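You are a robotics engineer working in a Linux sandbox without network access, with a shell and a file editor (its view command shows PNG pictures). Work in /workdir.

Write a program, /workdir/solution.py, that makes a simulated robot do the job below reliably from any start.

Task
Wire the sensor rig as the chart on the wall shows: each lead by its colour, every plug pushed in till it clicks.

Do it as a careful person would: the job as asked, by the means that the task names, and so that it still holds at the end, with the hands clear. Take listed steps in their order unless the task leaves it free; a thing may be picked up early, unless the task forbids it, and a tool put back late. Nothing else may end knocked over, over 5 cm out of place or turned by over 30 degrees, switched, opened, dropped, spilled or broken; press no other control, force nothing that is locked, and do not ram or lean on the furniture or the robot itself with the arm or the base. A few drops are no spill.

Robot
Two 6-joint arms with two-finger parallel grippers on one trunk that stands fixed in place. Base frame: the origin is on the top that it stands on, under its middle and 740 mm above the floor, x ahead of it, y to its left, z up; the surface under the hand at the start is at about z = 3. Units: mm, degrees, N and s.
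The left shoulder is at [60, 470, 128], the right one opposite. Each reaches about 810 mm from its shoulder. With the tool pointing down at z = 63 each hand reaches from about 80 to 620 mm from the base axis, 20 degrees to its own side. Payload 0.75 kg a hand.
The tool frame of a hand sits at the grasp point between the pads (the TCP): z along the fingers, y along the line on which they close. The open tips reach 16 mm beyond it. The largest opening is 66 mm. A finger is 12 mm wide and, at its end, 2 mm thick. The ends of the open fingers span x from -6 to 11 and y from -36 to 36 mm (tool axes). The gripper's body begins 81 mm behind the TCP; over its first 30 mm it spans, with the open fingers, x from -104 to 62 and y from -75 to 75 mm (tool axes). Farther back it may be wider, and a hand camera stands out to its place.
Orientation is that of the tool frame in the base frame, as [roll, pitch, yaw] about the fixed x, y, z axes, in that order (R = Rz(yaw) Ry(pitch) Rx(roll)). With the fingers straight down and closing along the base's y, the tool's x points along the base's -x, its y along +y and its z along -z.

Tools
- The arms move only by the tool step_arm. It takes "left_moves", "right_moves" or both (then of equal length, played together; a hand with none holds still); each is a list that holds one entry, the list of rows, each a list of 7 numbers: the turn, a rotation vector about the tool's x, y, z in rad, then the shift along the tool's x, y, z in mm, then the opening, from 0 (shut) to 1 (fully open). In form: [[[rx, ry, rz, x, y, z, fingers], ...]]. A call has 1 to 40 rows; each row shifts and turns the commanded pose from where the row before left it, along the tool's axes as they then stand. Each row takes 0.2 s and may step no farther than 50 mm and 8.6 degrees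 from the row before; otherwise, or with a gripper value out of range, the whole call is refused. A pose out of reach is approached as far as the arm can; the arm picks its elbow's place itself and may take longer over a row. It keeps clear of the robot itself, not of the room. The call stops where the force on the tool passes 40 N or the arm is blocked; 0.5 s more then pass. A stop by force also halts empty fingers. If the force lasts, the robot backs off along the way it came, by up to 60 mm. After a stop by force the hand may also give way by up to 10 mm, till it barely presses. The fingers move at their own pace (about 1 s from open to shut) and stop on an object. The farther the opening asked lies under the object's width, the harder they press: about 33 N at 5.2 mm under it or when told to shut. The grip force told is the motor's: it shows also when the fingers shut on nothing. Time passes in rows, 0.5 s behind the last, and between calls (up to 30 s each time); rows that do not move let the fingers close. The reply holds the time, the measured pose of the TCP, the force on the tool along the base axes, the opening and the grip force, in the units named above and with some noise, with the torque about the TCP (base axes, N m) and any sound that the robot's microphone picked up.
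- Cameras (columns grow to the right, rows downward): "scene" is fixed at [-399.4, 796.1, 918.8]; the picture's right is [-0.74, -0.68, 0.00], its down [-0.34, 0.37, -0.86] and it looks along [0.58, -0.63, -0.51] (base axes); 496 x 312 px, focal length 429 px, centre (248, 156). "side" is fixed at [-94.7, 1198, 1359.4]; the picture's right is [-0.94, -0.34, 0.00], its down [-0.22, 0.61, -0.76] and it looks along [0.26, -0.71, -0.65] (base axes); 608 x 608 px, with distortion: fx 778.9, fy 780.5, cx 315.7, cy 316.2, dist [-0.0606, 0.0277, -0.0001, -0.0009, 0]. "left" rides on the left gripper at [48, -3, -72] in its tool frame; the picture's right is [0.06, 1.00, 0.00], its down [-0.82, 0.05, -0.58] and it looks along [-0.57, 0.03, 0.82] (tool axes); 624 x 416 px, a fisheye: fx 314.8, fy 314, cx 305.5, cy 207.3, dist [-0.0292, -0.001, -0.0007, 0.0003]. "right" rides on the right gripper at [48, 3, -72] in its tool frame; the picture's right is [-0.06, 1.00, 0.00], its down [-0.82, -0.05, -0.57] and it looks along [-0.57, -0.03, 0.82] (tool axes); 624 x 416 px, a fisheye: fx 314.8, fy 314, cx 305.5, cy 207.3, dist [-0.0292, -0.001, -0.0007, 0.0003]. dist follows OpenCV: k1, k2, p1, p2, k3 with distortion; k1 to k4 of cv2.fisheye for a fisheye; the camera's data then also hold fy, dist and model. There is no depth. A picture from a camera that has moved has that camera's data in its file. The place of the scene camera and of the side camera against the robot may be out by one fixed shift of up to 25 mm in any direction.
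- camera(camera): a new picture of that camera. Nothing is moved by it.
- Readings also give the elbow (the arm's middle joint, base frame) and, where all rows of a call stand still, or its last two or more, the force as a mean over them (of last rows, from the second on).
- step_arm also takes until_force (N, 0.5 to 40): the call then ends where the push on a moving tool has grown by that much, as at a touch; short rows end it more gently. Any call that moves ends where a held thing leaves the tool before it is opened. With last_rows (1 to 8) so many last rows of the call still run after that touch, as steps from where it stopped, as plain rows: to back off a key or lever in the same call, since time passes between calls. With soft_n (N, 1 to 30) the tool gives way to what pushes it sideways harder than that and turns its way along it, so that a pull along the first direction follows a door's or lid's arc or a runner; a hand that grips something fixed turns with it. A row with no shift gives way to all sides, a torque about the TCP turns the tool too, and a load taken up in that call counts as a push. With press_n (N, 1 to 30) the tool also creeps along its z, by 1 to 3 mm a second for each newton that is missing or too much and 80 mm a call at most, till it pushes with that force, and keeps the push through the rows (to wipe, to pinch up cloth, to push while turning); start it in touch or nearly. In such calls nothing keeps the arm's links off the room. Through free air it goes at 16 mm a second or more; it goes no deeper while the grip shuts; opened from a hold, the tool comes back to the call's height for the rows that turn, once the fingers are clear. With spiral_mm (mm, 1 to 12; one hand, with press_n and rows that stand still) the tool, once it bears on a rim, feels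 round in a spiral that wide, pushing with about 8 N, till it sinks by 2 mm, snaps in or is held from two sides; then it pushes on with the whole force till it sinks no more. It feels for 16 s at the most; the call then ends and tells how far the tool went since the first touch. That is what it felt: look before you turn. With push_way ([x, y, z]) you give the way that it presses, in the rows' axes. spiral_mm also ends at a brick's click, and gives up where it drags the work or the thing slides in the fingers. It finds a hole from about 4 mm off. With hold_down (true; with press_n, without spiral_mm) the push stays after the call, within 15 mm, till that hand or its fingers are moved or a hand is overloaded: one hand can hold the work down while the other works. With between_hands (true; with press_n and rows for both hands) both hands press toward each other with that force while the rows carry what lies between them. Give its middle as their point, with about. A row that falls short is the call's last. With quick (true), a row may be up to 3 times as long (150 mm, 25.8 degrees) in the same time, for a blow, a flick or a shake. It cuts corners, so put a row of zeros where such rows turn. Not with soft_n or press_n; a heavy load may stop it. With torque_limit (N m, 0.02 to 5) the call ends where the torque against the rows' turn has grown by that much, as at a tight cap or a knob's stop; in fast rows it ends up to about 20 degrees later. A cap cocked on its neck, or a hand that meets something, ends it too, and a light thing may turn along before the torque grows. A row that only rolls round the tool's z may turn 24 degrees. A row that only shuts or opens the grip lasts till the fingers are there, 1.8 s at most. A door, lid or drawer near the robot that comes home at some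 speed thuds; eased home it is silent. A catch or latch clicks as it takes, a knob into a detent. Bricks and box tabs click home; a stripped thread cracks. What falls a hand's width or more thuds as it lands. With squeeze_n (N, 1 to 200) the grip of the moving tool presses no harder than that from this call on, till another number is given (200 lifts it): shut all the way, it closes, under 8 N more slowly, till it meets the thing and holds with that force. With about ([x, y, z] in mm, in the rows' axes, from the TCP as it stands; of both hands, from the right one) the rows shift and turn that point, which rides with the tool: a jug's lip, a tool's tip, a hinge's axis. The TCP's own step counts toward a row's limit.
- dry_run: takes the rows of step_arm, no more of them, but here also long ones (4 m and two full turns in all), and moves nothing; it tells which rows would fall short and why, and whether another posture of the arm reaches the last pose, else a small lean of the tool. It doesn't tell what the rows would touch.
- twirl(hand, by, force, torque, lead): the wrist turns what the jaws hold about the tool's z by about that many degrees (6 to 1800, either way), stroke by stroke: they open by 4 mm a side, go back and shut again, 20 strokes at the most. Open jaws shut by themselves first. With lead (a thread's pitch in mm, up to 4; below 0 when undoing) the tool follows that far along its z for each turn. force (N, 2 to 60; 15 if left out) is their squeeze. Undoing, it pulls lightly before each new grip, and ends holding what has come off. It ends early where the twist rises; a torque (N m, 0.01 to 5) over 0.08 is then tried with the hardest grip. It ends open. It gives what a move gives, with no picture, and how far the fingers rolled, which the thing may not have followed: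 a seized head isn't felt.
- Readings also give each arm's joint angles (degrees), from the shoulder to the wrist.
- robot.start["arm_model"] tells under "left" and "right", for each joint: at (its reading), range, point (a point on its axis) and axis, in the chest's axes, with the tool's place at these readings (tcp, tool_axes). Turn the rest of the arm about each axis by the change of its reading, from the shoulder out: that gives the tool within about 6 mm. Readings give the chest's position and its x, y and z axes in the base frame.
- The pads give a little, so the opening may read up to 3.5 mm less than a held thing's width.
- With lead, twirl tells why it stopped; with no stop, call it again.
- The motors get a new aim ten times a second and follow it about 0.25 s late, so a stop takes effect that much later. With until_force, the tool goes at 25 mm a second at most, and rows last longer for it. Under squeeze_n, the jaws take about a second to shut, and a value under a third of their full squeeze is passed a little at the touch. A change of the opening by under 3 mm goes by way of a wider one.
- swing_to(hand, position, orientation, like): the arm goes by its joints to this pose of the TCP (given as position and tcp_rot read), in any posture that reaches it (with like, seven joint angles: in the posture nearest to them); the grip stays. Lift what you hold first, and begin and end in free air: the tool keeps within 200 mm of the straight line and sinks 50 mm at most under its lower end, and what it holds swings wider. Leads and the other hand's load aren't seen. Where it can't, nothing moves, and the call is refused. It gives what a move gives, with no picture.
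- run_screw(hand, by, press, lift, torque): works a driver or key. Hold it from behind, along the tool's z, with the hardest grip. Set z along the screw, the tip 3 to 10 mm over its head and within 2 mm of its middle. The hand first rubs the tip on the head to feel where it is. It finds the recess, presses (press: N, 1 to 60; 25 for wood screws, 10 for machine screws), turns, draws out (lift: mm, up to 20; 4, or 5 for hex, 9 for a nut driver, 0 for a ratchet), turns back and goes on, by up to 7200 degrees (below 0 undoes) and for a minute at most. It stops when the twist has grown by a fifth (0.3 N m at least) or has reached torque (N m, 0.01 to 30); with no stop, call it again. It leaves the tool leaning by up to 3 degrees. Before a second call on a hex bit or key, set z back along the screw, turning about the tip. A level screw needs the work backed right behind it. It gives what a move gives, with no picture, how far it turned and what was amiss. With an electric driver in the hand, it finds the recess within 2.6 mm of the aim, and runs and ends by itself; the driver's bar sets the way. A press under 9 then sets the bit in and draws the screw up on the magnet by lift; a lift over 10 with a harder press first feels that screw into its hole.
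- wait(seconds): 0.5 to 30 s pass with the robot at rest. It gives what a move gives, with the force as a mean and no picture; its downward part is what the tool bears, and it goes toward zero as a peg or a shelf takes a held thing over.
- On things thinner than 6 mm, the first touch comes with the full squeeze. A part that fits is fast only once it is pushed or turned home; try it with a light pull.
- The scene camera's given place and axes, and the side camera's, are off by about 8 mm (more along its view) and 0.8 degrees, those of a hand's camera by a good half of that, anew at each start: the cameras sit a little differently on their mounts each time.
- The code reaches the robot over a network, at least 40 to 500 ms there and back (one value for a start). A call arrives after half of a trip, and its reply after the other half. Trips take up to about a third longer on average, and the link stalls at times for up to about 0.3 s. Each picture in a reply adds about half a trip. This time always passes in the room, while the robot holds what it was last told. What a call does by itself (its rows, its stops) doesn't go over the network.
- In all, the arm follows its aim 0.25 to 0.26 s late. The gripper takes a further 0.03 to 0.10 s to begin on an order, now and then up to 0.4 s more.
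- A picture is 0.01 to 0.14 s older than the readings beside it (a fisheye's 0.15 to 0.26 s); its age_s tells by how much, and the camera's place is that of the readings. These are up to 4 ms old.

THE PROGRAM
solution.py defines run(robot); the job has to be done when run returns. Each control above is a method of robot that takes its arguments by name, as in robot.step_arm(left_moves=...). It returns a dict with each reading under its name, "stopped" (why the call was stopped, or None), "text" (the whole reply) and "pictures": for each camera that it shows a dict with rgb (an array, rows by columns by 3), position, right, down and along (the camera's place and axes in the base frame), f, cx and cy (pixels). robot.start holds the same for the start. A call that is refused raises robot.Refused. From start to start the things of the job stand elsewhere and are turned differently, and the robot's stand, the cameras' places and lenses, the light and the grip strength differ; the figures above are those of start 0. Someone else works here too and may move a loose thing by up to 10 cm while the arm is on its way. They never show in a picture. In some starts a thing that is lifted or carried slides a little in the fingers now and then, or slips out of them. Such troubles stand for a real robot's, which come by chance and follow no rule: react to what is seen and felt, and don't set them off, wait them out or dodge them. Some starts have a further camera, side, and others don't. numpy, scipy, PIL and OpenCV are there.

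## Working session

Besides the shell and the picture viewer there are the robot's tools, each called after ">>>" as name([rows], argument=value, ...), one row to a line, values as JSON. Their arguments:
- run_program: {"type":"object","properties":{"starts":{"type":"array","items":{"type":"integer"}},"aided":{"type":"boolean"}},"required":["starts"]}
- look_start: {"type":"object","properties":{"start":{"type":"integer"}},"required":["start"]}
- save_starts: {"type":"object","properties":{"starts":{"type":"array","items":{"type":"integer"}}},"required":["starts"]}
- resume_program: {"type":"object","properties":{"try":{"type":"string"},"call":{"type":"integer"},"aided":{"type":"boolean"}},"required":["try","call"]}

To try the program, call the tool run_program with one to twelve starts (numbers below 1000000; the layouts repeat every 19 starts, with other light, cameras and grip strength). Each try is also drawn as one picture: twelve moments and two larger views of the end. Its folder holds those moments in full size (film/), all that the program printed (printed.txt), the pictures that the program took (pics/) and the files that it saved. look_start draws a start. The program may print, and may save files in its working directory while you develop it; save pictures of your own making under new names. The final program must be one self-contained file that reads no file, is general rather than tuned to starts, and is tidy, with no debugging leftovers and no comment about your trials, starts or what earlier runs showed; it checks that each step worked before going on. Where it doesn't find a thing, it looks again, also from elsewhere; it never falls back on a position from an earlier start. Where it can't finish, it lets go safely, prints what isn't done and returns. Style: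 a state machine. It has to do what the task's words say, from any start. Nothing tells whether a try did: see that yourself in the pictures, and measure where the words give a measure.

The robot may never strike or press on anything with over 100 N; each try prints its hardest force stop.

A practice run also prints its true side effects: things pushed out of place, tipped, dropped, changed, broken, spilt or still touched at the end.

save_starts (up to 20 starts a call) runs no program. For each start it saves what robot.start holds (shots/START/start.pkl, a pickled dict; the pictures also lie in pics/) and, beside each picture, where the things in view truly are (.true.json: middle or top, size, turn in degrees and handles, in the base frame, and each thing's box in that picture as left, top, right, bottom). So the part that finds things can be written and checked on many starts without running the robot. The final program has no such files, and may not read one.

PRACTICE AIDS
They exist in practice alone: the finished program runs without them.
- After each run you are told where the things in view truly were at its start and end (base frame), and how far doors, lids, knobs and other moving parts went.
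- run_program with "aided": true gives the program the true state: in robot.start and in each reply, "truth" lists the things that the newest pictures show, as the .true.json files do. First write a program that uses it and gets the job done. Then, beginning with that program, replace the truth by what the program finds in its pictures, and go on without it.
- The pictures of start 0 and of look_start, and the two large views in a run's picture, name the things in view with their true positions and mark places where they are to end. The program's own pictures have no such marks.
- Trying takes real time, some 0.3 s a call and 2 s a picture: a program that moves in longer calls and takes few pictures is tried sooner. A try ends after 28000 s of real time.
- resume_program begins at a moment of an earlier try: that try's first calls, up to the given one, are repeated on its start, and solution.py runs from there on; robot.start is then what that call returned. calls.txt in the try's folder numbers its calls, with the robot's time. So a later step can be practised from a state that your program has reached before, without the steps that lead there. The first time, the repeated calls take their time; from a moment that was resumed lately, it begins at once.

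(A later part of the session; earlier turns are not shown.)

```bash
cd /workdir && cat src/1*.py src/2*.py
```

```text
"""Wires the sensor rig as the chart on the wall shows.

A hand camera finds the rig, and the rig's face then serves as a calibration target for the
arm and its camera. The chart is read by matching its words to the labels on the rig. Each
plug is then found, picked up, measured in the fingers, lined up with its socket and pushed home.

Unless said otherwise, places are in the rig's frame: the origin is on the bench under the
middle of the hub's face, x goes into the rig, y to the left and z up. Units: mm, N, radians.
"""
import contextlib
import copy
import functools
import itertools
from collections import Counter, defaultdict
from dataclasses import dataclass

import cv2
import numpy as np
from scipy import ndimage
from scipy.spatial.transform import Rotation

X, Y, Z = np.eye(3)
DEG = np.pi / 180

# The rig: where the search for it begins (base frame), and its face.
RIG_GUESS = (500, -200)
RIG_EDGE = 285.0
SOCKETS = np.array([[0, y, 53.0] for y in (240, 150, 67.5, 22.5, -22.5, -67.5, -150, -240)])
HUB_PORTS = (2, 3, 4, 5)
DEVICES = (0, 1, 6, 7)
HOLE_RADIUS, RING_INNER, RING_OUTER = 4.8, 7.6, 10.5
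LABEL_BOTTOM, LABEL_TOP = 73.0, 93.0

# A plug. Its place is the middle of the front rim of its coloured body.
HUES = {"blue": 220, "green": 135, "yellow": 54, "orange": 20}
PLUG_RADIUS, REAR_RADIUS = 7.45, 4.1
BODY_LENGTH, TAPER_LENGTH = 22.4, 10.5
PLUG_TAIL = BODY_LENGTH + TAPER_LENGTH
LEAD_LENGTH, LEAD_RADIUS = 370.0, 2.5
NOSE_REACH = 22.0
SEATED_RIM = 11.5
GRIP_AT = -14.0
MAT_Z = 3.0
LYING_Z = MAT_Z + 7.5

# Corners of a finger in the tool frame; y counts outward from the finger's inner face.
TIP_NEAR, TIP_FAR = np.array([7.7, 0, 16.5]), np.array([-2.45, 0, 16.6])
FINGER_FAR, FINGER_NEAR = np.array([-9.25, 0, -25]), np.array([14.0, 9.3, -10])
TIP_THICKNESS = 1.3
FULL_GAP = 66.0


# ---------------------------------------------------------------- geometry

def unit(v):
    return v / np.linalg.norm(v, axis=-1, keepdims=True)


def turn(rotvec):
    return Rotation.from_rotvec(rotvec).as_matrix()


def rotvec_of(R):
    return Rotation.from_matrix(R).as_rotvec()


def nearest_rotation(M):
    u, _, vt = np.linalg.svd(M)
    return u @ vt


def axes_along(direction):
    """Axes with x along the direction and y level."""
    left = unit(np.cross(Z, direction))
    return np.column_stack([direction, left, np.cross(direction, left)])


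def heading(direction):
    return float(np.arctan2(direction[1], direction[0]))


def attitude(yaw, pitch, roll=0.0):
    """Tool axes with the fingers down, pitched forward, rolled about the heading and yawed."""
    return turn(yaw * Z) @ turn(roll * X) @ turn(-pitch * Y) @ np.diag([-1.0, 1.0, -1.0])


def grid(origin, across, down, width, height):
    return (origin + np.arange(width)[None, :, None] * across
            + np.arange(height)[:, None, None] * down)


@dataclass
class Pose:
    p: np.ndarray
    R: np.ndarray

    def __matmul__(self, other):
        return Pose(self.p + self.R @ other.p, self.R @ other.R)

    def inverse(self):
        return Pose(-self.R.T @ self.p, self.R.T)

    def apply(self, points):
        return points @ self.R.T + self.p

    def shifted(self, shift):
        return Pose(self.p + shift, self.R)

    def nudged(self, step):
        """Shifted by step[:3] and turned about its own origin by step[3:]."""
        return Pose(self.p + step[:3], turn(step[3:]) @ self.R)

    def step_to(self, other):
        return np.r_[other.p - self.p, rotvec_of(other.R @ self.R.T)]


class View:
    """A fisheye picture, white-balanced, with its camera's pose, the fingers' gap and the hold on a plug."""

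    def __init__(self, picture, gap=FULL_GAP, hold=None):
        self.gap, self.hold = gap, hold
        self.focal = np.array([picture["f"], picture.get("fy", picture["f"])])
        self.centre = np.array([picture["cx"], picture["cy"]])
        self.dist = np.asarray(picture["dist"], float)
        axes = np.column_stack([picture["right"], picture["down"], picture["along"]])
        self.reported = Pose(np.asarray(picture["position"], float), nearest_rotation(axes))
        self.pose = self.reported
        self.tool = None
        self.located = False
        rgb = np.asarray(picture["rgb"], np.float32)
        sample = rgb[::3, ::3].reshape(-1, 3)
        level = sample.mean(1)
        neutral = (level > 70) & (level < 235) & (np.ptp(sample, axis=1) < 0.3 * level)
        if neutral.sum() > 50:
            rgb = rgb / np.median(sample[neutral] / level[neutral, None], axis=0)
        self.rgb = rgb
        self.grey = rgb.mean(2)

    def chroma(self):
        return {colour: chroma(self.rgb, colour) for colour in HUES}

    def coloured(self):
        return {colour: is_coloured(self.chroma[colour], self.grey) for colour in HUES}

    def ground(self):
        """Where each pixel's ray comes down to the height of a lying plug; far off if it never does."""
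        height, width = self.grey.shape
        pixels = np.stack(np.meshgrid(np.arange(width), np.arange(height)), -1).astype(float)
        rays = self.rays(pixels)
        fall = np.where(self.inside(pixels, 2), np.minimum(rays[..., 2], -1e-3), -1e-3)
        return self.pose.p + rays * ((LYING_Z - self.pose.p[2]) / fall)[..., None]

    def lead_width(self):
        """Room enough, in pixels, for the width of a lead near the mat."""
        return int(np.clip(3400 / (self.pose.p[2] - LYING_Z), 9, 37)) | 1

    def covered(self):
        """For each colour, where leads of the other colours may hide it."""
        others = {colour: np.any([self.coloured[other] for other in other_colours(colour)], axis=0) for colour in HUES}
        return {colour: widened(others[colour], 5 + self.lead_width // 20 * 2) for colour in HUES}

    def mended(self):
        """Each colour's strength, carried on under the leads that cross it."""
        return {colour: np.where(self.covered[colour], cv2.morphologyEx(own, cv2.MORPH_CLOSE, disc(self.lead_width)), own)
                for colour, own in self.chroma.items()}

    def _stretch(self, angle):
        a2, k = angle * angle, self.dist
        return 1 + a2 * (k[0] + a2 * (k[1] + a2 * (k[2] + a2 * k[3])))

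    def project(self, points, pose=None):
        pose = pose or self.pose
        q = (points - pose.p) @ pose.R
        radius = np.hypot(q[..., 0], q[..., 1]) + 1e-9
        angle = np.minimum(np.arctan2(radius, q[..., 2]), 1.5)
        return q[..., :2] * (angle * self._stretch(angle) / radius)[..., None] * self.focal + self.centre

    def rays(self, pixels):
        m = (pixels - self.centre) / self.focal
        radius = np.hypot(m[..., 0], m[..., 1]) + 1e-12
        angle = radius
        for _ in range(8):
            angle = radius / self._stretch(angle)
        own = np.concatenate([m * (np.sin(angle) / radius)[..., None], np.cos(angle)[..., None]], -1)
        return own @ self.pose.R.T

    def inside(self, pixels, margin=5):
        height, width = self.grey.shape
        in_lens = np.linalg.norm((pixels - self.centre) / self.focal, axis=-1) < 0.97
        return (in_lens & (pixels[..., 0] > margin) & (pixels[..., 0] < width - 1 - margin)
                & (pixels[..., 1] > margin) & (pixels[..., 1] < height - 1 - margin))

    def sample(self, image, points, outside=0):
        """The image's values at a 2-d array of points in space."""
        pixels = self.project(points).astype(np.float32)
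        return cv2.remap(image, pixels[..., 0], pixels[..., 1], cv2.INTER_LINEAR, borderValue=outside)

    def pose_jacobian(self, points, pose):
        """The points' pixels and how they move when the camera's pose is nudged."""
        pixels = self.project(points, pose)
        steps = np.diag([0.05] * 3 + [1e-4] * 3)
        columns = [(self.project(points, pose.nudged(s)) - pixels) / s.sum() for s in steps]
        return pixels, np.stack(columns, -1)


def chroma(rgb, colour):
    """How strongly each pixel shows a lead's colour; greys and other hues give zero."""
    a = rgb[..., 0] - 0.5 * (rgb[..., 1] + rgb[..., 2])
    b = 0.866 * (rgb[..., 1] - rgb[..., 2])
    cos, sin = np.cos(HUES[colour] * DEG), np.sin(HUES[colour] * DEG)
    along, across = a * cos + b * sin, np.abs(b * cos - a * sin)
    return np.maximum(along - 2.5 * np.maximum(across - 0.2 * along - 3, 0), 0).astype(np.float32)


def other_colours(colour):
    return [other for other in HUES if other != colour]


def disc(size):
    return cv2.getStructuringElement(cv2.MORPH_ELLIPSE, (size, size))


def widened(mask, size):
    return cv2.dilate(mask.astype(np.uint8), disc(size))


def is_coloured(strength, grey):
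    return strength > np.maximum(12, 0.3 * grey)


@dataclass
class Edges:
    pixels: np.ndarray
    normals: np.ndarray
    slope: np.ndarray
    before: np.ndarray
    after: np.ndarray

    def misses(self, pixels):
        return ((pixels - self.pixels) * self.normals).sum(-1)


def find_edges(view, image, points, tangents, outward, reach, rising):
    """Searches across an outline, up to reach mm each way, for the steepest step in the image.

    rising is +1 where the image grows brighter outward and -1 where it grows darker.
    """
    start = view.project(points)
    along = unit(view.project(points + 0.1 * tangents) - start + 1e-9)
    normals = np.column_stack([along[:, 1], -along[:, 0]])
    scale = ((view.project(points + outward) - start) * normals).sum(1)
    normals *= np.where(scale < 0, -1, 1)[:, None]
    span = np.maximum(reach * np.abs(scale), 1.5)
    offsets = np.arange(-np.ceil(span.max()) - 3, np.ceil(span.max()) + 3.1, 0.5)
    line = (start[:, None] + normals[:, None] * offsets[None, :, None]).astype(np.float32)
    profile = cv2.remap(image, line[..., 0], line[..., 1], cv2.INTER_LINEAR, borderMode=cv2.BORDER_REPLICATE)
    slope = 2 * np.reshape(rising, (-1, 1)) * ndimage.gaussian_filter1d(profile, 1.5, axis=1, order=1)
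    peak = (slope >= np.roll(slope, 1, 1)) & (slope > np.roll(slope, -1, 1))
    near = np.abs(offsets) <= span[:, None]
    merit = slope * peak * near * np.exp(-0.5 * (offsets / span[:, None]) ** 2)
    rows = np.arange(len(points))
    k = merit[:, 4:-4].argmax(1) + 4
    left, top, right = slope[rows, k - 1], slope[rows, k], slope[rows, k + 1]
    fine = np.clip(0.5 * (left - right) / np.minimum(left - 2 * top + right, -1e-6), -1, 1)
    pixels = start + normals * (offsets[k] + 0.5 * fine)[:, None]
    valid = (merit[rows, k] > 0) & view.inside(pixels)
    return Edges(pixels, normals, top * valid, profile[rows, k - 4], profile[rows, k + 4])


def robust_weights(misses, usable, least=0.3):
    spread = max(least, 1.5 * np.median(np.abs(misses[usable])))
    return usable / (1 + 0.5 * (misses / spread) ** 2) ** 2 / spread ** 2


# ---------------------------------------------------------------- kinematics and calibration

class Chain:
    """An arm's kinematics in the base frame, as its motors read it."""

    def __init__(self, start, side):
        model = start["arm_model"][side]
        self.used = [i for i, axis in enumerate(model["axis"]) if np.linalg.norm(axis) > 0.5]
        chest = Pose(np.array(start["chest position"], float), np.array(start["chest axes"], float).T)
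        self.home = np.radians(model["at"])[self.used]
        self.limits = np.radians(model["range"])[self.used]
        self.points = chest.apply(np.array(model["point"]))[self.used]
        self.axes = unit((np.array(model["axis"]) @ chest.R.T)[self.used])
        self.tool = chest @ Pose(np.array(model["tcp"], float), nearest_rotation(np.array(model["tool_axes"]).T))

    def links(self, q):
        """The tool's pose, and each joint's axis and a point on it."""
        R, shift = np.eye(3), np.zeros(3)
        axes, points = np.empty((6, 3)), np.empty((6, 3))
        for j, joint in enumerate(turn(self.axes * (q - self.home)[:, None])):
            axes[j], points[j] = R @ self.axes[j], R @ self.points[j] + shift
            R = R @ joint
            shift = points[j] - R @ self.points[j]
        return Pose(shift, R) @ self.tool, axes, points

    def pose(self, q):
        return self.links(q)[0]

    def jacobian(self, q, point=None):
        pose, axes, points = self.links(q)
        return np.vstack([np.cross(axes, (pose.p if point is None else point) - points).T, axes.T])

    def solve(self, goal, q):
        """The joint angles near q that come closest to the goal, and the miss in mm."""
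        scale = np.array([1, 1, 1, 200, 200, 200.0])
        for _ in range(40):
            miss = self.pose(q).step_to(goal) * scale
            if np.abs(miss).max() < 0.01:
                break
            J = self.jacobian(q) * scale[:, None]
            step = np.linalg.solve(J.T @ J + 25 * np.eye(6), J.T @ miss)
            q = np.clip(q + step / max(1, np.abs(step).max() / 0.4), *self.limits.T)
        return q, float(np.linalg.norm(miss))

    def loads(self, q):
        """Rough torques (N m) that the arm's own weight puts on its joints."""
        pose, axes, points = self.links(q)
        masses = ((1, 0.8, 0.25 * points[1] + 0.75 * points[2]), (2, 0.75, 0.5 * (points[2] + points[4])),
                  (5, 0.9, pose.p - 115 * pose.R[:, 2]))
        torques = np.zeros(6)
        for last, mass, centre in masses:
            n = last + 1
            torques[:n] += mass * 9.8e-3 * (np.cross(centre - points[:n], -Z) * axes[:n]).sum(1)
        return torques


class Calibration:
    """Estimates where the rig stands and how each arm and camera differ from their readings.

    Unknowns: the rig's place and yaw in the base frame and, for each arm, the joints' offsets,
    the joints' flex under the arm's weight, the camera's shift and turn on its mount and the
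    arm's shift and turn on its seat.
    """
    RIG_SPREAD = np.array([70, 150, 2, 8 * DEG])
    OFFSET_SPREAD = np.array([1.2, 1.2, 1.2, 3, 2, 3]) * DEG
    FLEX_SPREAD = np.array([1e-3, 0.15, 0.2, 0.3, 0.4, 1e-3]) * DEG
    MOUNT_SPREAD = np.r_[[5.0] * 3, [0.6 * DEG] * 3]
    SEAT_SPREAD = np.r_[[1.0] * 3, [0.5 * DEG] * 3]
    UNMODELLED = np.diag(np.r_[[0.6] * 3, [0.12 * DEG] * 3] ** 2)

    def __init__(self, start):
        self.chains, self.mounts, self.first = {}, {}, {}
        for n, side in enumerate(("right", "left")):
            self.chains[side] = Chain(start, side)
            self.mounts[side] = read_pose(start, side).inverse() @ View(start["pictures"][side]).reported
            self.first[side] = 4 + 24 * n
        arm = np.r_[self.OFFSET_SPREAD, self.FLEX_SPREAD, self.MOUNT_SPREAD, self.SEAT_SPREAD]
        self.prior_weight = np.diag(np.r_[self.RIG_SPREAD, arm, arm] ** -2.0)
        self.prior = np.zeros(len(self.prior_weight))
        self.x = self.prior.copy()
        self.covariance = np.linalg.inv(self.prior_weight)
        self.sightings = []

    def assume_rig(self, x, y):
        self.sightings = []
        self.prior[:2] = x, y
        self.x = self.prior.copy()
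        self.covariance = np.linalg.inv(self.prior_weight)

    @property
    def base(self):
        """The base frame, seen from the rig's."""
        return Pose(self.x[:3], turn(self.x[3] * Z)).inverse()

    def _part(self, side, part):
        return slice(self.first[side] + 6 * part, self.first[side] + 6 * part + 6)

    def _bend(self, side, q):
        return self.x[self._part(side, 0)] + self.x[self._part(side, 1)] * self.chains[side].loads(q)

    def mount(self, side):
        return self.mounts[side].nudged(self.x[self._part(side, 2)])

    def seat(self, side):
        """The frame of an arm's readings, seen from the rig's."""
        foot = Pose(self.chains[side].points[0], np.eye(3))
        return self.base @ foot.nudged(self.x[self._part(side, 3)]) @ foot.inverse()

    def tool(self, side, q):
        """The tool's true pose at these readings."""
        return self.seat(side) @ self.chains[side].pose(q + self._bend(side, q))

    def joints(self, side, goal, q):
        """The readings near q that put the tool truly at the goal, and the miss in mm."""
        goal = self.seat(side).inverse() @ goal
        for _ in range(2):
            bent, miss = self.chains[side].solve(goal, q + self._bend(side, q))
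            q = bent - self._bend(side, bent)
        return q, miss

    def camera(self, side, q):
        """The camera's true pose at these readings, and its derivative by the unknowns."""
        chain, base = self.chains[side], self.seat(side)
        bent = q + self._bend(side, q)
        tool = chain.pose(bent)
        camera = tool @ self.mount(side)
        A = np.zeros((6, len(self.x)))
        J = np.kron(np.eye(2), base.R) @ chain.jacobian(bent, camera.p)
        A[:, self._part(side, 0)] = J
        A[:, self._part(side, 1)] = J * chain.loads(q)
        A[:, self._part(side, 2)] = np.kron(np.eye(2), base.R @ tool.R)
        swing = np.block([[np.eye(3), np.cross(camera.p - chain.points[0], np.eye(3))], [np.zeros((3, 3)), np.eye(3)]])
        A[:, self._part(side, 3)] = np.kron(np.eye(2), base.R) @ swing
        camera = base @ camera
        A[:3, :3] = -base.R
        A[:, 3] = -np.r_[np.cross(Z, camera.p), Z]
        return camera, A

    def expect(self, side, q):
        camera, A = self.camera(side, q)
        return camera, A @ self.covariance @ A.T + self.UNMODELLED

    def add_mount(self, side, step, weight):
        """Takes in the mount's error as measured from the fingers."""
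        part = self._part(side, 2)
        self.prior[part] = self.x[part] = step
        self.prior_weight[part, part] = weight
        self.solve()

    def add_sighting(self, side, q, pose, weight):
        """Takes in a camera pose measured from the rig's face, which is too low to tell its pitch well."""
        swing = np.r_[np.cross(Y, pose.p - 65 * Z), Y] * 0.5 * DEG
        noise = self.UNMODELLED + np.outer(swing, swing)
        self.sightings.append((side, q, pose, weight @ np.linalg.inv(np.eye(6) + noise @ weight)))
        self.solve()

    def solve(self):
        for _ in range(6):
            H, b = self.prior_weight.copy(), self.prior_weight @ (self.prior - self.x)
            for n, (side, q, pose, weight) in enumerate(self.sightings):
                camera, A = self.camera(side, q)
                miss = camera.step_to(pose)
                if 3 < n < len(self.sightings) - 1:
                    weight = weight / (1 + miss @ weight @ miss / 30)
                H += A.T @ weight @ A
                b += A.T @ weight @ miss
            self.covariance = np.linalg.inv(H)
            step = self.covariance @ b
            self.x = self.x + step
            if step @ H @ step < 20:
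                break


def read_pose(reading, side):
    R = Rotation.from_euler("xyz", reading[side + "_tcp_rot"], degrees=True).as_matrix()
    return Pose(np.array(reading[side + "_position"], float), R)


def finger_outline(gap):
    """Points, tangents and outward directions on the fingertips' outline, in the tool frame."""
    points, tangents, outward = [], [], []
    for sign in (-1, 1):
        sides = ((TIP_NEAR, TIP_FAR, np.linspace(0.15, 0.85, 8), -Y),
                 (TIP_FAR, FINGER_FAR, np.linspace(0.05, 1, 16), -Y),
                 (TIP_NEAR + TIP_THICKNESS * Y, FINGER_NEAR, np.linspace(0.1, 1, 12), X + 0.5 * Z))
        for a, b, shares, out in sides:
            mirror = np.array([1, sign, 1])
            points.append((a + shares[:, None] * (b - a) + 0.5 * gap * Y) * mirror)
            tangents.append(np.tile(unit(b - a) * mirror, (len(shares), 1)))
            outward.append(np.tile(unit(out) * mirror, (len(shares), 1)))
    return np.vstack(points), np.vstack(tangents), np.vstack(outward)


def measure_mount(views, nominal):
    """The camera's error on its mount and the weight of it, from views of the open fingers."""
    view = copy.copy(views[0])
    image = np.max([v.grey for v in views], axis=0)
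    points, tangents, outward = finger_outline(view.gap)
    sight = points - nominal.p
    across = unit(np.cross(tangents, sight))
    across *= np.sign((across * outward).sum(1))[:, None]
    shifts = np.array(list(itertools.product(np.arange(-15, 15.1, 1.25), repeat=3)))
    view.pose = nominal
    inner = view.sample(image, (points - across)[None] - shifts[:, None])
    outer = view.sample(image, (points + across)[None] - shifts[:, None])
    step = np.r_[shifts[np.clip((outer - inner) / (outer + inner + 10), -0.1, 0.3).mean(1).argmax()], np.zeros(3)]
    prior = np.diag(Calibration.MOUNT_SPREAD ** -2.0)
    for reach in (2, 1.5, 1, 0.7):
        view.pose = nominal.nudged(step)
        edges = find_edges(view, image, points, tangents, across, reach, 1)
        usable = edges.slope > 4
        if usable.sum() < 40:
            return None
        pixels, J = view.pose_jacobian(points, view.pose)
        misses, J = edges.misses(pixels), np.einsum("na,nab->nb", edges.normals, J)
        weighted = J.T * robust_weights(misses, usable) / 8
        step = step - np.linalg.solve(weighted @ J + prior, weighted @ misses + prior @ step)
    if np.mean(usable & (np.abs(misses) < 0.8)) < 0.6:
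        return None
    return step, weighted @ J + prior
```

```bash
cd /workdir && cat src/30*.py src/35*.py
```

```text
# ---------------------------------------------------------------- seeing the rig

def socket_candidates(view):
    """Pixels that look like a dark hole in a lighter ring on the rig's face, with their scores."""
    half_width, half_height = 480, 110
    corner = np.array([0, half_width, SOCKETS[0, 2] + half_height])
    face = view.sample(view.grey, grid(corner, -Y, -Z, 2 * half_width, 2 * half_height))
    response = np.zeros_like(face)
    for scale in (0.72, 0.85, 1.0, 1.17, 1.37):
        size = int(11 * scale) + 1
        v, u = np.mgrid[-size:size + 1, -size:size + 1] / scale
        radius, angle = np.hypot(u, v), np.arctan2(v, u)
        ring = (radius > RING_INNER) & (radius < RING_OUTER - 0.5)
        masks = [radius < HOLE_RADIUS - 1.2] + [ring & (np.cos(angle - k * np.pi / 4) > 0.9) for k in range(8)]
        hole, *sectors = [cv2.filter2D(face, -1, (m / m.sum()).astype(np.float32)) for m in masks]
        dimmest = np.min(sectors, axis=0)
        response = np.maximum(response, (dimmest - hole) / (dimmest + hole + 20))
    response = cv2.GaussianBlur(response, (0, 0), 0.8)
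    v, u = np.nonzero((response == ndimage.maximum_filter(response, 13)) & (response > 0.12))
    best = np.argsort(-response[v, u])[:24]
    v, u = v[best], u[best]
    return view.project(corner - np.outer(u, Y) - np.outer(v, Z)), response[v, u]


def match_sockets(view, covariance):
    """Pairs the row of sockets with the candidates: their count and the camera pose they give."""
    found, scores = socket_candidates(view)
    if len(found) < 2:
        return 0, view.pose
    root, noise = np.linalg.cholesky(covariance), 2.0
    expected, J = view.pose_jacobian(SOCKETS, view.pose)
    J = J @ root / noise
    offsets = (found[None] - expected[:, None]) / noise

    def distances(x, spread):
        miss = offsets - (J @ x)[:, None]
        weight = np.linalg.inv(J @ spread @ J.transpose(0, 2, 1) + np.eye(2))
        return np.einsum("ika,iab,ikb->ik", miss, weight, miss)

    best_score, best = -np.inf, []
    for a, b in itertools.combinations(np.argwhere(distances(np.zeros(6), np.eye(6)) < 12), 2):
        if not 0 < b[0] - a[0] < 3 or a[1] == b[1]:
            continue
        pairs = np.array([a, b])
        while True:
            rows, misses = J[pairs[:, 0]].reshape(-1, 6), offsets[pairs[:, 0], pairs[:, 1]].ravel()
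            spread = np.linalg.inv(rows.T @ rows + np.eye(6))
            x = spread @ rows.T @ misses
            cost = x @ x + np.sum((misses - rows @ x) ** 2)
            if cost > 60:
                break
            distance = distances(x, spread)
            more = np.array([(i, row.argmin()) for i, row in enumerate(distance) if row.min() < 9])
            if len(more) <= len(pairs):
                break
            pairs = more
        score = np.sum(5 + 6 * scores[pairs[:, 1]]) - 0.5 * cost
        if score > best_score:
            best_score, best = score, pairs
    if len(best) == 0:
        return 0, view.pose
    x = np.zeros(6)
    for _ in range(5):
        pixels, J = view.pose_jacobian(SOCKETS[best[:, 0]], view.pose.nudged(root @ x))
        rows, misses = J.reshape(-1, 6) @ root, (found[best[:, 1]] - pixels).ravel()
        x = x + np.linalg.solve(rows.T @ rows + np.eye(6), rows.T @ misses - x)
    return len(best), view.pose.nudged(root @ x)


def face_outlines():
    """The edges on the rig's face: points, tangents, outward directions, outline numbers, kinds.

    Kinds: 0 a label's edge, 1 a hole, 2 a ring's inner edge, 3 a ring's outer edge.
    """
    outlines = []
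    for y, half in [(SOCKETS[i, 1], 30.0) for i in DEVICES] + [(0.0, 92.0)]:
        along = np.arange(-half + 2, half - 1, 2.0)[:, None]
        up = np.arange(LABEL_BOTTOM + 2.5, LABEL_TOP - 2, 2.0)[:, None]
        for z, out in ((LABEL_BOTTOM, -Z), (LABEL_TOP, Z)):
            outlines.append(((y + along) * Y + z * Z, Y, out, 0))
        for sign in (-1, 1):
            outlines.append(((y + sign * half) * Y + up * Z, Z, sign * Y, 0))
    angles = np.arange(24)[:, None] * np.pi / 12
    radial = np.cos(angles) * Y + np.sin(angles) * Z
    for socket in SOCKETS:
        for kind, radius in ((1, HOLE_RADIUS), (2, RING_INNER), (3, RING_OUTER)):
            outlines.append((socket + radius * radial, np.cross(X, radial), radial, kind))
    columns = [(p, np.broadcast_to(t, p.shape), np.broadcast_to(o, p.shape), np.full(len(p), n), np.full(len(p), kind))
               for n, (p, t, o, kind) in enumerate(outlines)]
    return [np.concatenate(column) for column in zip(*columns)]


FACE_OUTLINES = face_outlines()


def hidden_by_hand(view, points):
    """Which points lie behind the fingers or the plug that they hold, or at their edges."""
    to_tool = view.tool.inverse()
    eye, points = to_tool.apply(view.pose.p), to_tool.apply(points)
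    sight = points - eye
    hidden = np.zeros(len(points), bool)
    for x in (TIP_FAR[0] - 4, TIP_NEAR[0] + 2):
        share = (x - eye[0]) / np.minimum(sight[:, 0], -1e-6)
        hit = eye + share[:, None] * sight
        height = TIP_NEAR[2] + 1.5 - hit[:, 2]
        aside = np.abs(hit[:, 1]) - 0.5 * view.gap
        beside_blade = (aside > 2.5 + 0.45 * height) & (hit[:, 2] > FINGER_NEAR[2] + 3)
        hidden |= (share < 1) & (height > 0) & (aside > -1) & ~beside_blade
    if view.hold is not None:
        for along in np.arange(-BODY_LENGTH, NOSE_REACH, 4):
            radius = PLUG_RADIUS if along < SEATED_RIM else HOLE_RADIUS
            hidden |= np.linalg.norm(np.cross(view.hold.apply(along * X) - eye, unit(sight)), axis=1) < radius + 0.5
    return hidden


def face_shift(view, points, outward, outline, kind):
    """The shift along the face that lays its outlines best on the picture."""
    steps = np.arange(-4.8, 4.9, 0.6)
    shifts = np.array([y * Y + z * Z for y in steps for z in steps])
    inner, outer = [view.sample(view.grey, (points + 0.8 * s * outward)[None] + shifts[:, None]) for s in (-1, 1)]
    contrast = np.clip((outer - inner) / (outer + inner + 20), -0.3, 0.3)
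    score = -0.1 * np.linalg.norm(shifts, axis=1)
    for number in np.unique(outline):
        total = contrast[:, outline == number].sum(1)
        score += {0: -total, 1: 2 * total}.get(kind[outline == number][0], 0.7 * np.abs(total))
    return shifts[score.argmax()]


def fit_face(view, covariance, filled):
    """Refines the camera's pose on the face's edges; gives the pose they ask for and its weight.

    The edges' apparent positions are biased by blur, so one bias for each kind is fitted as well.
    """
    expected = view.pose
    points = FACE_OUTLINES[0]
    keep = view.inside(view.project(points)) & ~hidden_by_hand(view, points)
    for socket in filled:
        keep &= (FACE_OUTLINES[4] == 0) | (np.linalg.norm(points - SOCKETS[socket], axis=1) > 12)
    if keep.sum() < 20:
        return None
    points, tangents, outward, outline, kind = [column[keep] for column in FACE_OUTLINES]
    shift = face_shift(view, points, outward, outline, kind)
    view.pose = expected.shifted(-shift)
    prior = np.linalg.inv(covariance + np.outer(np.r_[shift, 0, 0, 0], np.r_[shift, 0, 0, 0]))
    ring_sign = np.where(kind == 2, 1, -1)
    biases = np.eye(4)[kind]
    bias_prior = np.diag(np.r_[np.zeros(6), np.array([0.25, 0.6, 0.6, 0.6]) ** -2.0])
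    bias = np.zeros(4)
    for reach in (1.8, 1.3, 1.0, 0.8):
        bright, dark = [find_edges(view, view.grey, points, tangents, outward, reach, s * ring_sign) for s in (1, -1)]
        votes = np.bincount(outline, bright.slope - dark.slope)[outline]
        rising = np.where(kind == 0, -1, np.where(kind == 1, 1, ring_sign * np.where(votes >= 0, 1, -1)))
        edges = find_edges(view, view.grey, points, tangents, outward, reach, rising)
        usable = edges.slope > 3
        if usable.sum() < 20:
            view.pose = expected
            return None
        for _ in range(2):
            pixels, J = view.pose_jacobian(points, view.pose)
            J = np.hstack([np.einsum("na,nab->nb", edges.normals, J), biases])
            misses = edges.misses(pixels) + biases @ bias
            weighted = J.T * robust_weights(misses, usable) * np.minimum(edges.slope / 12, 1) ** 2 / 5
            H, b = weighted @ J + bias_prior, weighted @ misses + bias_prior @ np.r_[np.zeros(6), bias]
            H[:6, :6] += prior
            b[:6] += prior @ expected.step_to(view.pose)
            step = -np.linalg.solve(H, b)
            view.pose, bias = view.pose.nudged(step[:6]), bias + step[6:]
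    good = usable & (np.abs(misses) < 0.8)
    if good.sum() < max(20, 0.5 * usable.sum()):
        view.pose = expected
        return None
    weight = H[:6, :6] - prior - H[:6, 6:] @ np.linalg.solve(H[6:, 6:], H[6:, :6])
    pull = np.linalg.solve(weight + 0.01 * prior, prior @ expected.step_to(view.pose))
    return view.pose.nudged(pull), weight


# ---------------------------------------------------------------- reading the chart

WALL_X = 150.0


def lettering(ink):
    """Crops an image to its ink and scales it to a common size and contrast; None if it is blank."""
    paper, full = np.percentile(ink, [30, 98])
    if full - paper < 15:
        return None
    rows, columns = np.nonzero(ink > 0.5 * (paper + full))
    crop = ink[rows.min():rows.max() + 1, columns.min():columns.max() + 1]
    patch = cv2.GaussianBlur(cv2.resize(crop, (48, 16), interpolation=cv2.INTER_AREA), (0, 0), 0.8).ravel()
    return unit(patch - patch.mean() + 1e-6)


def read_labels(view):
    """The lettering over each socket whose label the view shows whole."""
    labels = {}
    for socket, centre in enumerate(SOCKETS):
        half = 12 if socket in HUB_PORTS else 29
        corner = np.array([0, centre[1] + half, LABEL_TOP - 2])
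        points = grid(corner, -0.25 * Y, -0.25 * Z, 8 * half, int(4 * (LABEL_TOP - LABEL_BOTTOM - 4)))
        probes = points[::9, ::9].reshape(-1, 3)
        if view.inside(view.project(probes)).all() and not hidden_by_hand(view, probes).any():
            letters = lettering(-view.sample(view.grey, points))
            if letters is not None:
                labels[socket] = letters
    return labels


def chart_line(wall, colour):
    """The row and the end columns of a lead's line on the chart."""
    strength = chroma(wall, colour)
    regions, _ = ndimage.label(strength > np.maximum(18, 0.3 * wall.mean(2)))
    lines = [((rows.start + rows.stop) // 2, columns.start, columns.stop) for rows, columns in ndimage.find_objects(regions)
             if columns.stop - columns.start > max(100, 5 * (rows.stop - rows.start))]
    return lines[0] if len(lines) == 1 else None


def chart_box(grey, boxes, row, column):
    """The inside of the dark box at a pixel, if that is a whole box."""
    if not 0 <= column < boxes.shape[1] or not boxes[row, column]:
        return None
    box = boxes == boxes[row, column]
    rows, columns = ndimage.find_objects(box.astype(int))[0]
    inside = grey[rows.start + 6:rows.stop - 6, columns.start + 6:columns.stop - 6]
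    return inside if box[rows, columns].mean() > 0.85 and 1.5 < inside.shape[1] / max(len(inside), 1) < 5 else None


def last_word(ink):
    """The part of a line of text behind its widest space."""
    inked = np.flatnonzero((ink > np.percentile(ink, [30, 98]).mean()).any(0))
    space = np.diff(inked).argmax()
    return ink[:, (inked[space] + inked[space + 1]) // 2:]


def read_words(view):
    """The lettering that a view shows at the lines' ends, by colour and by the kind of socket named."""
    wall = view.sample(view.rgb, grid(np.array([WALL_X, 330, 560]), -0.6 * Y, -0.6 * Z, 1100, 720))
    grey = wall.mean(2)
    words = {}
    for colour in HUES:
        line = chart_line(wall, colour)
        if line is None:
            continue
        row, left, right = line
        paper = np.median(grey[row + 12:row + 24, left:right])
        dark = (grey < 0.55 * paper) & (np.ptp(wall, axis=2) < 0.15 * paper)
        boxes, _ = ndimage.label(ndimage.binary_fill_holes(dark))
        for sockets, column in ((HUB_PORTS, left - 20), (DEVICES, right + 20)):
            box = chart_box(grey, boxes, row, column)
            if box is not None and lettering(box) is not None:
                words[colour, sockets] = lettering(last_word(box) if sockets == HUB_PORTS else box)
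    return {end: letters for end, letters in words.items() if letters is not None}


class Chart:
    """Collects the chart's words and the rig's labels from several views, and pairs them."""

    def __init__(self):
        self.words, self.labels = defaultdict(list), defaultdict(list)

    def add(self, view):
        for end, letters in read_words(view).items():
            self.words[end].append(letters)
        for socket, letters in read_labels(view).items():
            self.labels[socket].append(letters)

    def likeness(self, end, socket):
        return max((word @ label for word in self.words[end] for label in self.labels[socket]), default=0)

    def wiring(self):
        """The colour that the chart gives each socket; empty while that is in doubt."""
        wiring, rows = {}, np.arange(len(HUES))
        for sockets in (HUB_PORTS, DEVICES):
            table = np.array([[self.likeness((colour, sockets), socket) for socket in sockets] for colour in HUES])
            second, best = sorted(itertools.permutations(rows), key=lambda order: table[rows, order].sum())[-2:]
            if table[rows, best].min() < 0.55 or table[rows, best].sum() < table[rows, second].sum() + 0.2:
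                return {}
            wiring.update(zip((sockets[i] for i in best), HUES))
        return wiring
```

```bash
cd /workdir && cat src/40*.py src/50*.py
```

```text
# ---------------------------------------------------------------- seeing the plugs

@dataclass
class Plug:
    """A plug's pose has x along the plug towards its nose. fit is the share of its outline seen."""
    colour: str
    pose: Pose
    fit: float = 0.0
    blur: float = 0.0
    merit: float = 0.0
    clutter: float = 0.0
    views: tuple = ()

    def point(self, along):
        return self.pose.p + along * self.pose.R[:, 0]


def body_rims():
    angles = np.arange(48) * np.pi / 24
    rims = ((0, PLUG_RADIUS), (-BODY_LENGTH, PLUG_RADIUS), (-PLUG_TAIL, REAR_RADIUS))
    return np.vstack([np.column_stack([np.full(48, x), r * np.cos(angles), r * np.sin(angles)]) for x, r in rims])


BODY_RIMS = body_rims()


def plug_outline(pose, eye, count=72):
    """Points, tangents and outward directions of the coloured body's outline, in the plug's frame."""
    sight = BODY_RIMS - pose.inverse().apply(eye)
    ahead = unit(sight.mean(0))
    right = unit(np.cross(ahead, X + 1e-3 * Z))
    plane = np.array([right, np.cross(ahead, right)])
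    flat = sight @ plane.T / (sight @ ahead)[:, None]
    corners = cv2.convexHull((1000 * flat).astype(np.float32), returnPoints=False).ravel()
    following = np.roll(corners, -1)
    sides = flat[following] - flat[corners]
    lengths = np.linalg.norm(sides, axis=1)
    ends = np.r_[0, np.cumsum(lengths)]
    at = (np.arange(count) + 0.5) / count * ends[-1]
    k = np.searchsorted(ends, at) - 1
    share = ((at - ends[k]) / lengths[k])[:, None]
    along = unit(sides[k])
    out = np.column_stack([along[:, 1], -along[:, 0]])
    out *= np.sign(((flat[corners[k]] - flat.mean(0)) * out).sum(1))[:, None]
    return BODY_RIMS[corners[k]] * (1 - share) + BODY_RIMS[following[k]] * share, along @ plane, out @ plane


def outline_contrast(view, colour, pose):
    """How well a plug at this pose matches the picture, from about 0 to 1."""
    points, _, outward = plug_outline(pose, view.pose.p, 36)
    inner, outer = view.sample(view.mended[colour], pose.apply(np.stack([points - 2 * outward, points + 2 * outward])))
    level = max(np.percentile(inner, 60), 15)
    return float(np.mean(np.minimum(inner / level, 1) - np.minimum(outer / level, 1)))


def plug_edges(view, colour, pose, reach):
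    """The outline's points and the edges found near them; which of those are good, and which may be hidden."""
    points, tangents, outward = plug_outline(pose, view.pose.p)
    edges = find_edges(view, view.mended[colour], pose.apply(points), tangents @ pose.R.T, outward @ pose.R.T, reach, -1)
    pixels = np.stack([edges.pixels, view.project(pose.apply(points))]).astype(np.float32)
    hidden = cv2.remap(view.covered[colour], pixels[..., 0], pixels[..., 1], cv2.INTER_NEAREST).any(0)
    return points, edges, (edges.slope > 1.5) & (edges.before > 8) & (edges.after < 0.65 * edges.before) & ~hidden, hidden


def fit_plug(views, colour, expected, spread, pivot=-15.0):
    """Fits a plug's outline. spread: how far it may be off along its x, y, z and in pitch and yaw
    about a pivot on its axis. Shading draws the outline in, so that amount is fitted as well,
    and so is a small shift of each view after the first.
    """
    middle = Pose(pivot * X, np.eye(3))

    def pose_at(x, n=0):
        pose = expected @ middle @ Pose(x[:3], turn(np.r_[0, x[3:5]])) @ middle.inverse()
        return pose.shifted(x[3 + 3 * n:6 + 3 * n]) if n else pose

    def misses_at(x, n):
        points, edges = found[n][:2]
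        return edges.misses(views[n].project(pose_at(x, n).apply(points))) - 0.47 - x[5]

    prior = np.diag(np.r_[spread, 0.15, np.ones(3 * len(views) - 3)] ** -2.0)
    x, steps = np.zeros(len(prior)), 1e-3 * np.eye(len(prior))
    for reach in (4, 3, 2, 1.3, 1, 0.8):
        found = [plug_edges(view, colour, pose_at(x, n), reach) for n, view in enumerate(views)]
        if min(usable.sum() for _, _, usable, _ in found) < 18:
            return Plug(colour, pose_at(x))
        for _ in range(2):
            normal, pull, fits, blurs = prior, prior @ x, [], []
            for n, (_, _, usable, hidden) in enumerate(found):
                misses = misses_at(x, n)
                J = np.column_stack([(misses_at(x + step, n) - misses) / step.sum() for step in steps])
                weighted = J.T * robust_weights(misses, usable, 0.35) / 4
                normal, pull = normal + weighted @ J, pull + weighted @ misses
                fits.append(np.sum(usable & (np.abs(misses) < 1)) / np.sum(1 - 0.7 * hidden))
                blurs.append(np.sqrt(np.mean(np.minimum(misses[usable] ** 2, 1))))
            x = x - np.linalg.solve(normal, pull)
    return Plug(colour, pose_at(x), min(fits), max(blurs), views=tuple(views))


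LYING_SPREAD = (15, 15, 1.5, 0.05, 0.5)
SURE = 0.6


def find_plugs(view, colours, filled=()):
    """The loose plugs of these colours that a view shows lying in front of the rig."""
    places = view.ground
    distance, aside = np.linalg.norm(places - view.pose.p, axis=2), np.abs(places[..., 1])
    searched = (distance < 650) & (aside < 420) & (places[..., 0] < np.where(aside > RIG_EDGE, 60, -3))
    radius = PLUG_RADIUS * view.focal[0] / distance
    plugs = []
    for colour in colours:
        coloured = is_coloured(view.mended[colour], view.grey).astype(np.uint8)
        thickness = cv2.distanceTransform(coloured, cv2.DIST_L2, 5) / radius
        labels, count = ndimage.label(searched & (thickness > 0.68))
        for label in range(1, count + 1):
            core = labels == label
            middle = places[core].mean(0)
            if thickness[core].max() > 1.7 or np.linalg.norm(places[core] - middle, axis=1).max() > 35:
                continue
            sight = unit(middle - view.pose.p)
            if any(np.linalg.norm(np.cross(SOCKETS[s] - 28 * X - view.pose.p, sight)) < 12 for s in filled):
                continue
            guesses = [Pose(middle + ahead * R[:, 0], R) for ahead in (10, 14)
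                       for R in turn(np.outer(np.arange(0, 360, 15) * DEG, Z))]
            fits = [fit_plug([view], colour, max(guesses, key=lambda guess: outline_contrast(view, colour, guess)), LYING_SPREAD)]
            fits += [fit_plug([view], colour, fits[0].pose @ Pose(-length * X, turn(np.pi * Z)), LYING_SPREAD) for length in (26, 32)]
            for fit in fits:
                fit.merit = plug_merit(view, fit)
            plugs += [fit for fit in fits if fit.fit > 0.45 and fit.merit > 0.1]
    return distinct(plugs)


def distinct(plugs):
    """The best sighting of each plug, best first."""
    kept = []
    for plug in sorted(plugs, key=lambda plug: -plug.merit):
        if all(np.linalg.norm(plug.point(GRIP_AT) - other.point(GRIP_AT)) > 22 for other in kept if other.colour == plug.colour):
            kept.append(plug)
    return kept


def plug_merit(view, plug):
    """Rates a fit: a close outline, with the lead behind the body and bare metal ahead of it."""
    probes = np.array([[plug.point(s) for s in stations]
                       for stations in ((6, 8, 10), (-8, -14, -20), -PLUG_TAIL - np.arange(3, 8, 2))])
    ahead, body, lead = view.sample(view.mended[plug.colour], probes).mean(1)
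    return plug.fit - plug.blur + 0.4 * np.clip((lead - ahead) / (body + 1), -1, 1)


def follow_plug(view, plug, filled):
    """A plug seen before, measured anew with a further view; None if it no longer lies thereabouts.

    Views from two sides also tell its height and slope: its lead may hold it up.
    """
    views = (view, *plug.views)
    ends, eye = np.array([plug.point(0), plug.point(-30)]), views[-1].pose.p
    guesses = [plug.pose]
    for heights in itertools.product(LYING_Z + np.arange(0, 31, 3), repeat=2):
        front, rear = eye + (ends - eye) * ((heights - eye[2]) / (ends[:, 2] - eye[2]))[:, None]
        axes = axes_along(unit(front - rear))
        if abs(np.linalg.norm(front - rear) - 30) < 6:
            guesses.append(Pose(0.5 * (front + rear) + 15 * axes[:, 0], axes))
    best = max(guesses, key=lambda guess: sum(outline_contrast(seen, plug.colour, guess) for seen in views))
    found = fit_plug(views, plug.colour, best, (6, 6, 4, 0.15, 0.2))
    if found.fit < 0.55 or found.blur > 0.55:
        found = next((other for other in find_plugs(view, [plug.colour], filled) if other.merit > SURE
                      and np.linalg.norm(other.point(GRIP_AT) - plug.point(GRIP_AT)) < 25), None)
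    if found:
        found.pose = Pose(found.pose.p, axes_along(found.pose.R[:, 0]))
    return found


def find_held(view, colour, hold):
    """The plug in the fingers, which may have slid or tipped from the hold; None if it does not show."""
    middle = Pose(GRIP_AT * X, np.eye(3))
    guesses = [view.tool @ hold @ middle @ Pose(np.array([along, 0, up]), turn(tip * DEG * Y)) @ middle.inverse()
               for along in range(-12, 13, 4) for up in (-6, -3, 0, 3, 6) for tip in range(-30, 31, 15)]
    best = max(guesses, key=lambda guess: outline_contrast(view, colour, guess))
    fits = [fit_plug([view], colour, guess, (5, 1.5, 5, 0.2, 0.06)) for guess in (view.tool @ hold, best)]
    plug = fits[1] if fits[1].fit > fits[0].fit + 0.08 else fits[0]
    return plug if plug.fit > 0.38 else None


def find_in_socket(view, colour, socket):
    """The plug that sticks in a socket, however deep; None if none shows."""
    guesses = [Pose(SOCKETS[socket] - (SEATED_RIM + proud) * X, np.eye(3)) for proud in (0, 3, 6, 9)]
    best = max(guesses, key=lambda guess: outline_contrast(view, colour, guess))
    plug = fit_plug([view], colour, best, (4, 0.5, 0.3, 0.05, 0.05), pivot=SEATED_RIM + 3)
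    return plug if plug.fit > 0.55 else None


def leads_at(views, points, colours=HUES, unseen=False):
    """Which of a 2-d array of points all the views show in the same lead's colour.

    unseen is what a view says of points outside its picture.
    """
    shown = [[is_coloured(view.sample(view.chroma[colour], points, 255 * unseen), view.sample(view.grey, points))
              for view in views] for colour in colours]
    return np.all(shown, axis=1).any(0)


def is_overhung(views, plug):
    """Whether two views show another lead passing over a plug or over the start of its own lead."""
    ground = plug.pose.apply(np.array([(x, y, 0) for x in range(-50, 21, 3) for y in range(-9, 10, 3)]))
    points = ground + np.arange(4, 49, 4)[:, None, None] * Z
    return leads_at(views, points, other_colours(plug.colour)).any(0).mean() > 0.06


def is_draped(view, colour, pose):
    """Whether another lead lies on a plug."""
    points = np.array([[(x, y, 0) for x in range(-22, -1, 2)] for y in (-5, -2.5, 0, 2.5, 5)])
    return leads_at([view], pose.apply(points), other_colours(colour)).mean() > 0.12


def find_crossings(view, colours):
    """Pairs of a lower and an upper lead: the upper one cuts the lower one's picture in two."""
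    on_mat = (np.abs(view.ground[..., 0] + 250) < 235) & (np.abs(view.ground[..., 1]) < RIG_EDGE)
    crossings = set()
    for lower in colours:
        labels, _ = ndimage.label(view.coloured[lower])
        pieces = np.flatnonzero(np.bincount(labels.ravel())[1:] > 40) + 1
        between = sum(widened(labels == piece, view.lead_width + 8) for piece in pieces) > 1
        crossings |= {(lower, upper) for upper in colours
                      if upper != lower and np.sum(between & on_mat & ndimage.binary_opening(view.coloured[upper])) > 5}
    return crossings


def trace_lead(views, plug):
    """Poses on the first 100 mm of a plug's lead where the views show it, level and with x towards the plug.

    That stretch is taken to be two arcs, each with its own bend sideways and upward.
    """
    bends = np.array(list(itertools.product(np.arange(-9, 9.1, 0.5), range(-10, 11), range(-2, 3), range(-2, 3))))
    turned = np.cumsum(np.repeat(bends.reshape(-1, 2, 2) * DEG, 10, axis=2), axis=2)
    yaw, slope = heading(-plug.pose.R[:, 0]) + turned[:, 0], -np.arcsin(plug.pose.R[2, 0]) + turned[:, 1]
    steps = 5 * np.stack([np.cos(slope) * np.cos(yaw), np.cos(slope) * np.sin(yaw), np.sin(slope)], -1)
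    courses = plug.point(-PLUG_TAIL) + np.cumsum(steps, axis=1)
    courses[..., 2] = np.maximum(courses[..., 2], MAT_Z + LEAD_RADIUS)
    strength = np.min([view.sample(cv2.GaussianBlur(view.mended[plug.colour], (0, 0), 2), courses) for view in views], axis=0)
    best = np.sqrt(strength).sum(1).argmax()
    shown = leads_at(views, courses[best, None], [plug.colour])[0]
    return [Pose(point, turn((angle + np.pi) * Z)) for point, angle in zip(courses[best, shown], yaw[best, shown])]


# ---------------------------------------------------------------- moving an arm

class Setback(Exception):
    """A step did not work out, but may be tried again."""


class Arm:
    """Moves an arm to true poses, making up for its calibration and its soft, sticky joints."""
    HALF_BAND = np.array([0.17, 0.85, 0.5, 0.15, 0.2, 0.2]) * DEG
    STIFFNESS = np.array([75, 160, 237, 70, 70, 20]) * 1000.0
    LONGEST_REACH = 585.0

    def __init__(self, robot, side, calibration):
        self.robot, self.side, self.calibration = robot, side, calibration
        self.chain = calibration.chains[side]
        self.opening = 1.0
        self.calibrated = False
        self.clicked = self.popped = False
        self._read(robot.start)
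        self._forget_command()

    def _read(self, reply):
        self.reply = reply
        self.gap = reply[self.side + "_finger_gap"]
        self._listen(reply)
        guess = np.radians(reply[self.side + "_joint angles"])[self.chain.used]
        self.q = self.chain.solve(read_pose(reply, self.side), guess)[0]

    def _listen(self, reply):
        """A plug clicks as it latches and pops as it is pulled out."""
        heard = str(reply.get("heard"))
        self.clicked |= "snap" in heard or "click" in heard
        self.popped |= "pop" in heard

    def _forget_command(self):
        """slack: where each joint stands in its dead band. leaning: the joints' wind-up in a push."""
        self.target, self.slack, self.leaning = self.q, np.zeros(6), np.zeros(6)

    @property
    def pose(self):
        return self.calibration.tool(self.side, self.q)

    @property
    def force(self):
        return self.calibration.base.R @ self.reply[self.side + "_wrist_force"]

    @property
    def holding(self):
        return self.opening == 0 and 11.5 < self.gap < 16

    def strain(self, goal):
        """Zero for an easy pose, more near full stretch or with a straight wrist, inf out of reach."""
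        q, miss = self.calibration.joints(self.side, goal, self.chain.home)
        points = self.chain.links(q)[2]
        reach = np.linalg.norm(points[4] - points[1])
        if miss > 1 or reach > self.LONGEST_REACH:
            return np.inf
        return max(0, reach - self.LONGEST_REACH + 25) / 25 + max(0, 15 - abs(q[4]) / DEG) / 4

    def joints(self, goal, near):
        q, miss = self.calibration.joints(self.side, goal, near)
        if miss > 2:
            raise Setback("a pose is out of reach")
        return q

    def row(self, command, step):
        return [*map(float, command.R.T @ step[3:]), *map(float, command.R.T @ step[:3]), self.opening]

    def send(self, rows, rest):
        rows = rows + [[0.0] * 6 + [self.opening]] * rest
        for first in range(0, len(rows), 40):
            try:
                self._read(self.robot.step_arm(**{self.side + "_moves": [rows[first:first + 40]]}))
            except self.robot.Refused as refusal:
                raise Setback(f"a move was refused: {refusal}") from None
            if self.reply["stopped"]:
                self._forget_command()
                raise Setback(self.reply["stopped"])

    def path_through(self, goals, stride):
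        """Joint angles along straight lines through the goals, slowing down at the end."""
        path, pose, q = [], self.pose, self.q
        for goal in goals:
            step = pose.step_to(goal)
            count = int(max(np.linalg.norm(step[:3]) / stride, np.linalg.norm(step[3:]) / (7 * DEG))) + 1
            shares = np.arange(1, count + 1) / count
            if goal is goals[-1]:
                shares = np.r_[shares[:-1], 1 - 0.25 / count, 1]
            for share in shares:
                q = self.joints(pose.nudged(share * step), q)
                path.append(q)
            pose = goal
        return path

    def move(self, *goals, stride=35):
        """Runs through the goals; a joint that turns back gets its dead band added."""
        rows, q, slack = [], self.q, self.slack
        command = self.chain.pose(q + slack * self.HALF_BAND)
        for target in self.path_through(goals, stride):
            slack, q = np.clip(slack + (target - q) / (0.03 * DEG), -1, 1), target
            step = command.step_to(self.chain.pose(q + slack * self.HALF_BAND))
            parts = int(max(np.linalg.norm(step[:3]) / 48, np.linalg.norm(step[3:]) / (8.3 * DEG))) + 1
            for _ in range(parts):
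                rows.append(self.row(command, step / parts))
                command = command.nudged(step / parts)
        self.send(rows, 2)
        self.target, self.slack = q, slack

    def edge(self, goal, gain=0.5):
        """A small step on to the goal that also makes up a share of the last step's miss."""
        offset = self.slack * self.HALF_BAND
        last = self.chain.pose(self.target + offset)
        command = last.nudged(gain * last.step_to(self.chain.pose(self.q + offset)))
        self.target = self.joints(goal, self.q)
        self.send([self.row(command, command.step_to(self.chain.pose(self.target + offset)))], 1)

    def lean(self, force, steer):
        """Winds the joints up to push with a force, and nudges the tool by steer."""
        to_base = self.calibration.base.R.T
        J = self.chain.jacobian(self.q)
        leaning = J[:3].T @ (to_base @ force) / self.STIFFNESS
        step = J @ (leaning - self.leaning) + np.kron(np.eye(2), to_base) @ steer
        self.leaning = leaning
        parts = int(np.linalg.norm(step[:3]) / 10) + 1
        self.send([self.row(self.chain.pose(self.q), step / parts)] * parts, 2)

    def relax(self):
        if self.leaning.any():
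            self.lean(np.zeros(3), np.zeros(6))
            self._forget_command()

    def set_gap(self, gap):
        self.opening = float(gap / FULL_GAP)
        self.send([], 4)

    def look(self, filled, match=0, hold=None):
        """A picture with its true pose. With match, at least so many sockets must be recognised."""
        reply = self.robot.camera(camera=self.side)
        self._listen(reply)
        view, calibration = View(reply["pictures"][self.side], self.gap, hold), self.calibration
        self.q = self.chain.solve(view.reported @ calibration.mounts[self.side].inverse(), self.q)[0]
        locate(view, calibration, self.side, self.q, filled, match)
        return view


def locate(view, calibration, side, q, filled, match):
    """Sets a view's true pose from the rig's face, if that shows, and improves the calibration."""
    to_tool = calibration.mount(side).inverse()
    expected, covariance = calibration.expect(side, q)
    view.pose = expected
    view.tool = expected @ to_tool
    if match:
        count, pose = match_sockets(view, covariance)
        if count < match:
            return
        view.pose, view.tool = pose, pose @ to_tool
    sighting = fit_face(view, covariance, filled)
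    if sighting is None:
        view.pose = expected
    else:
        calibration.add_sighting(side, q, *sighting)
        view.located = True
    view.tool = view.pose @ calibration.mount(side).inverse()
```

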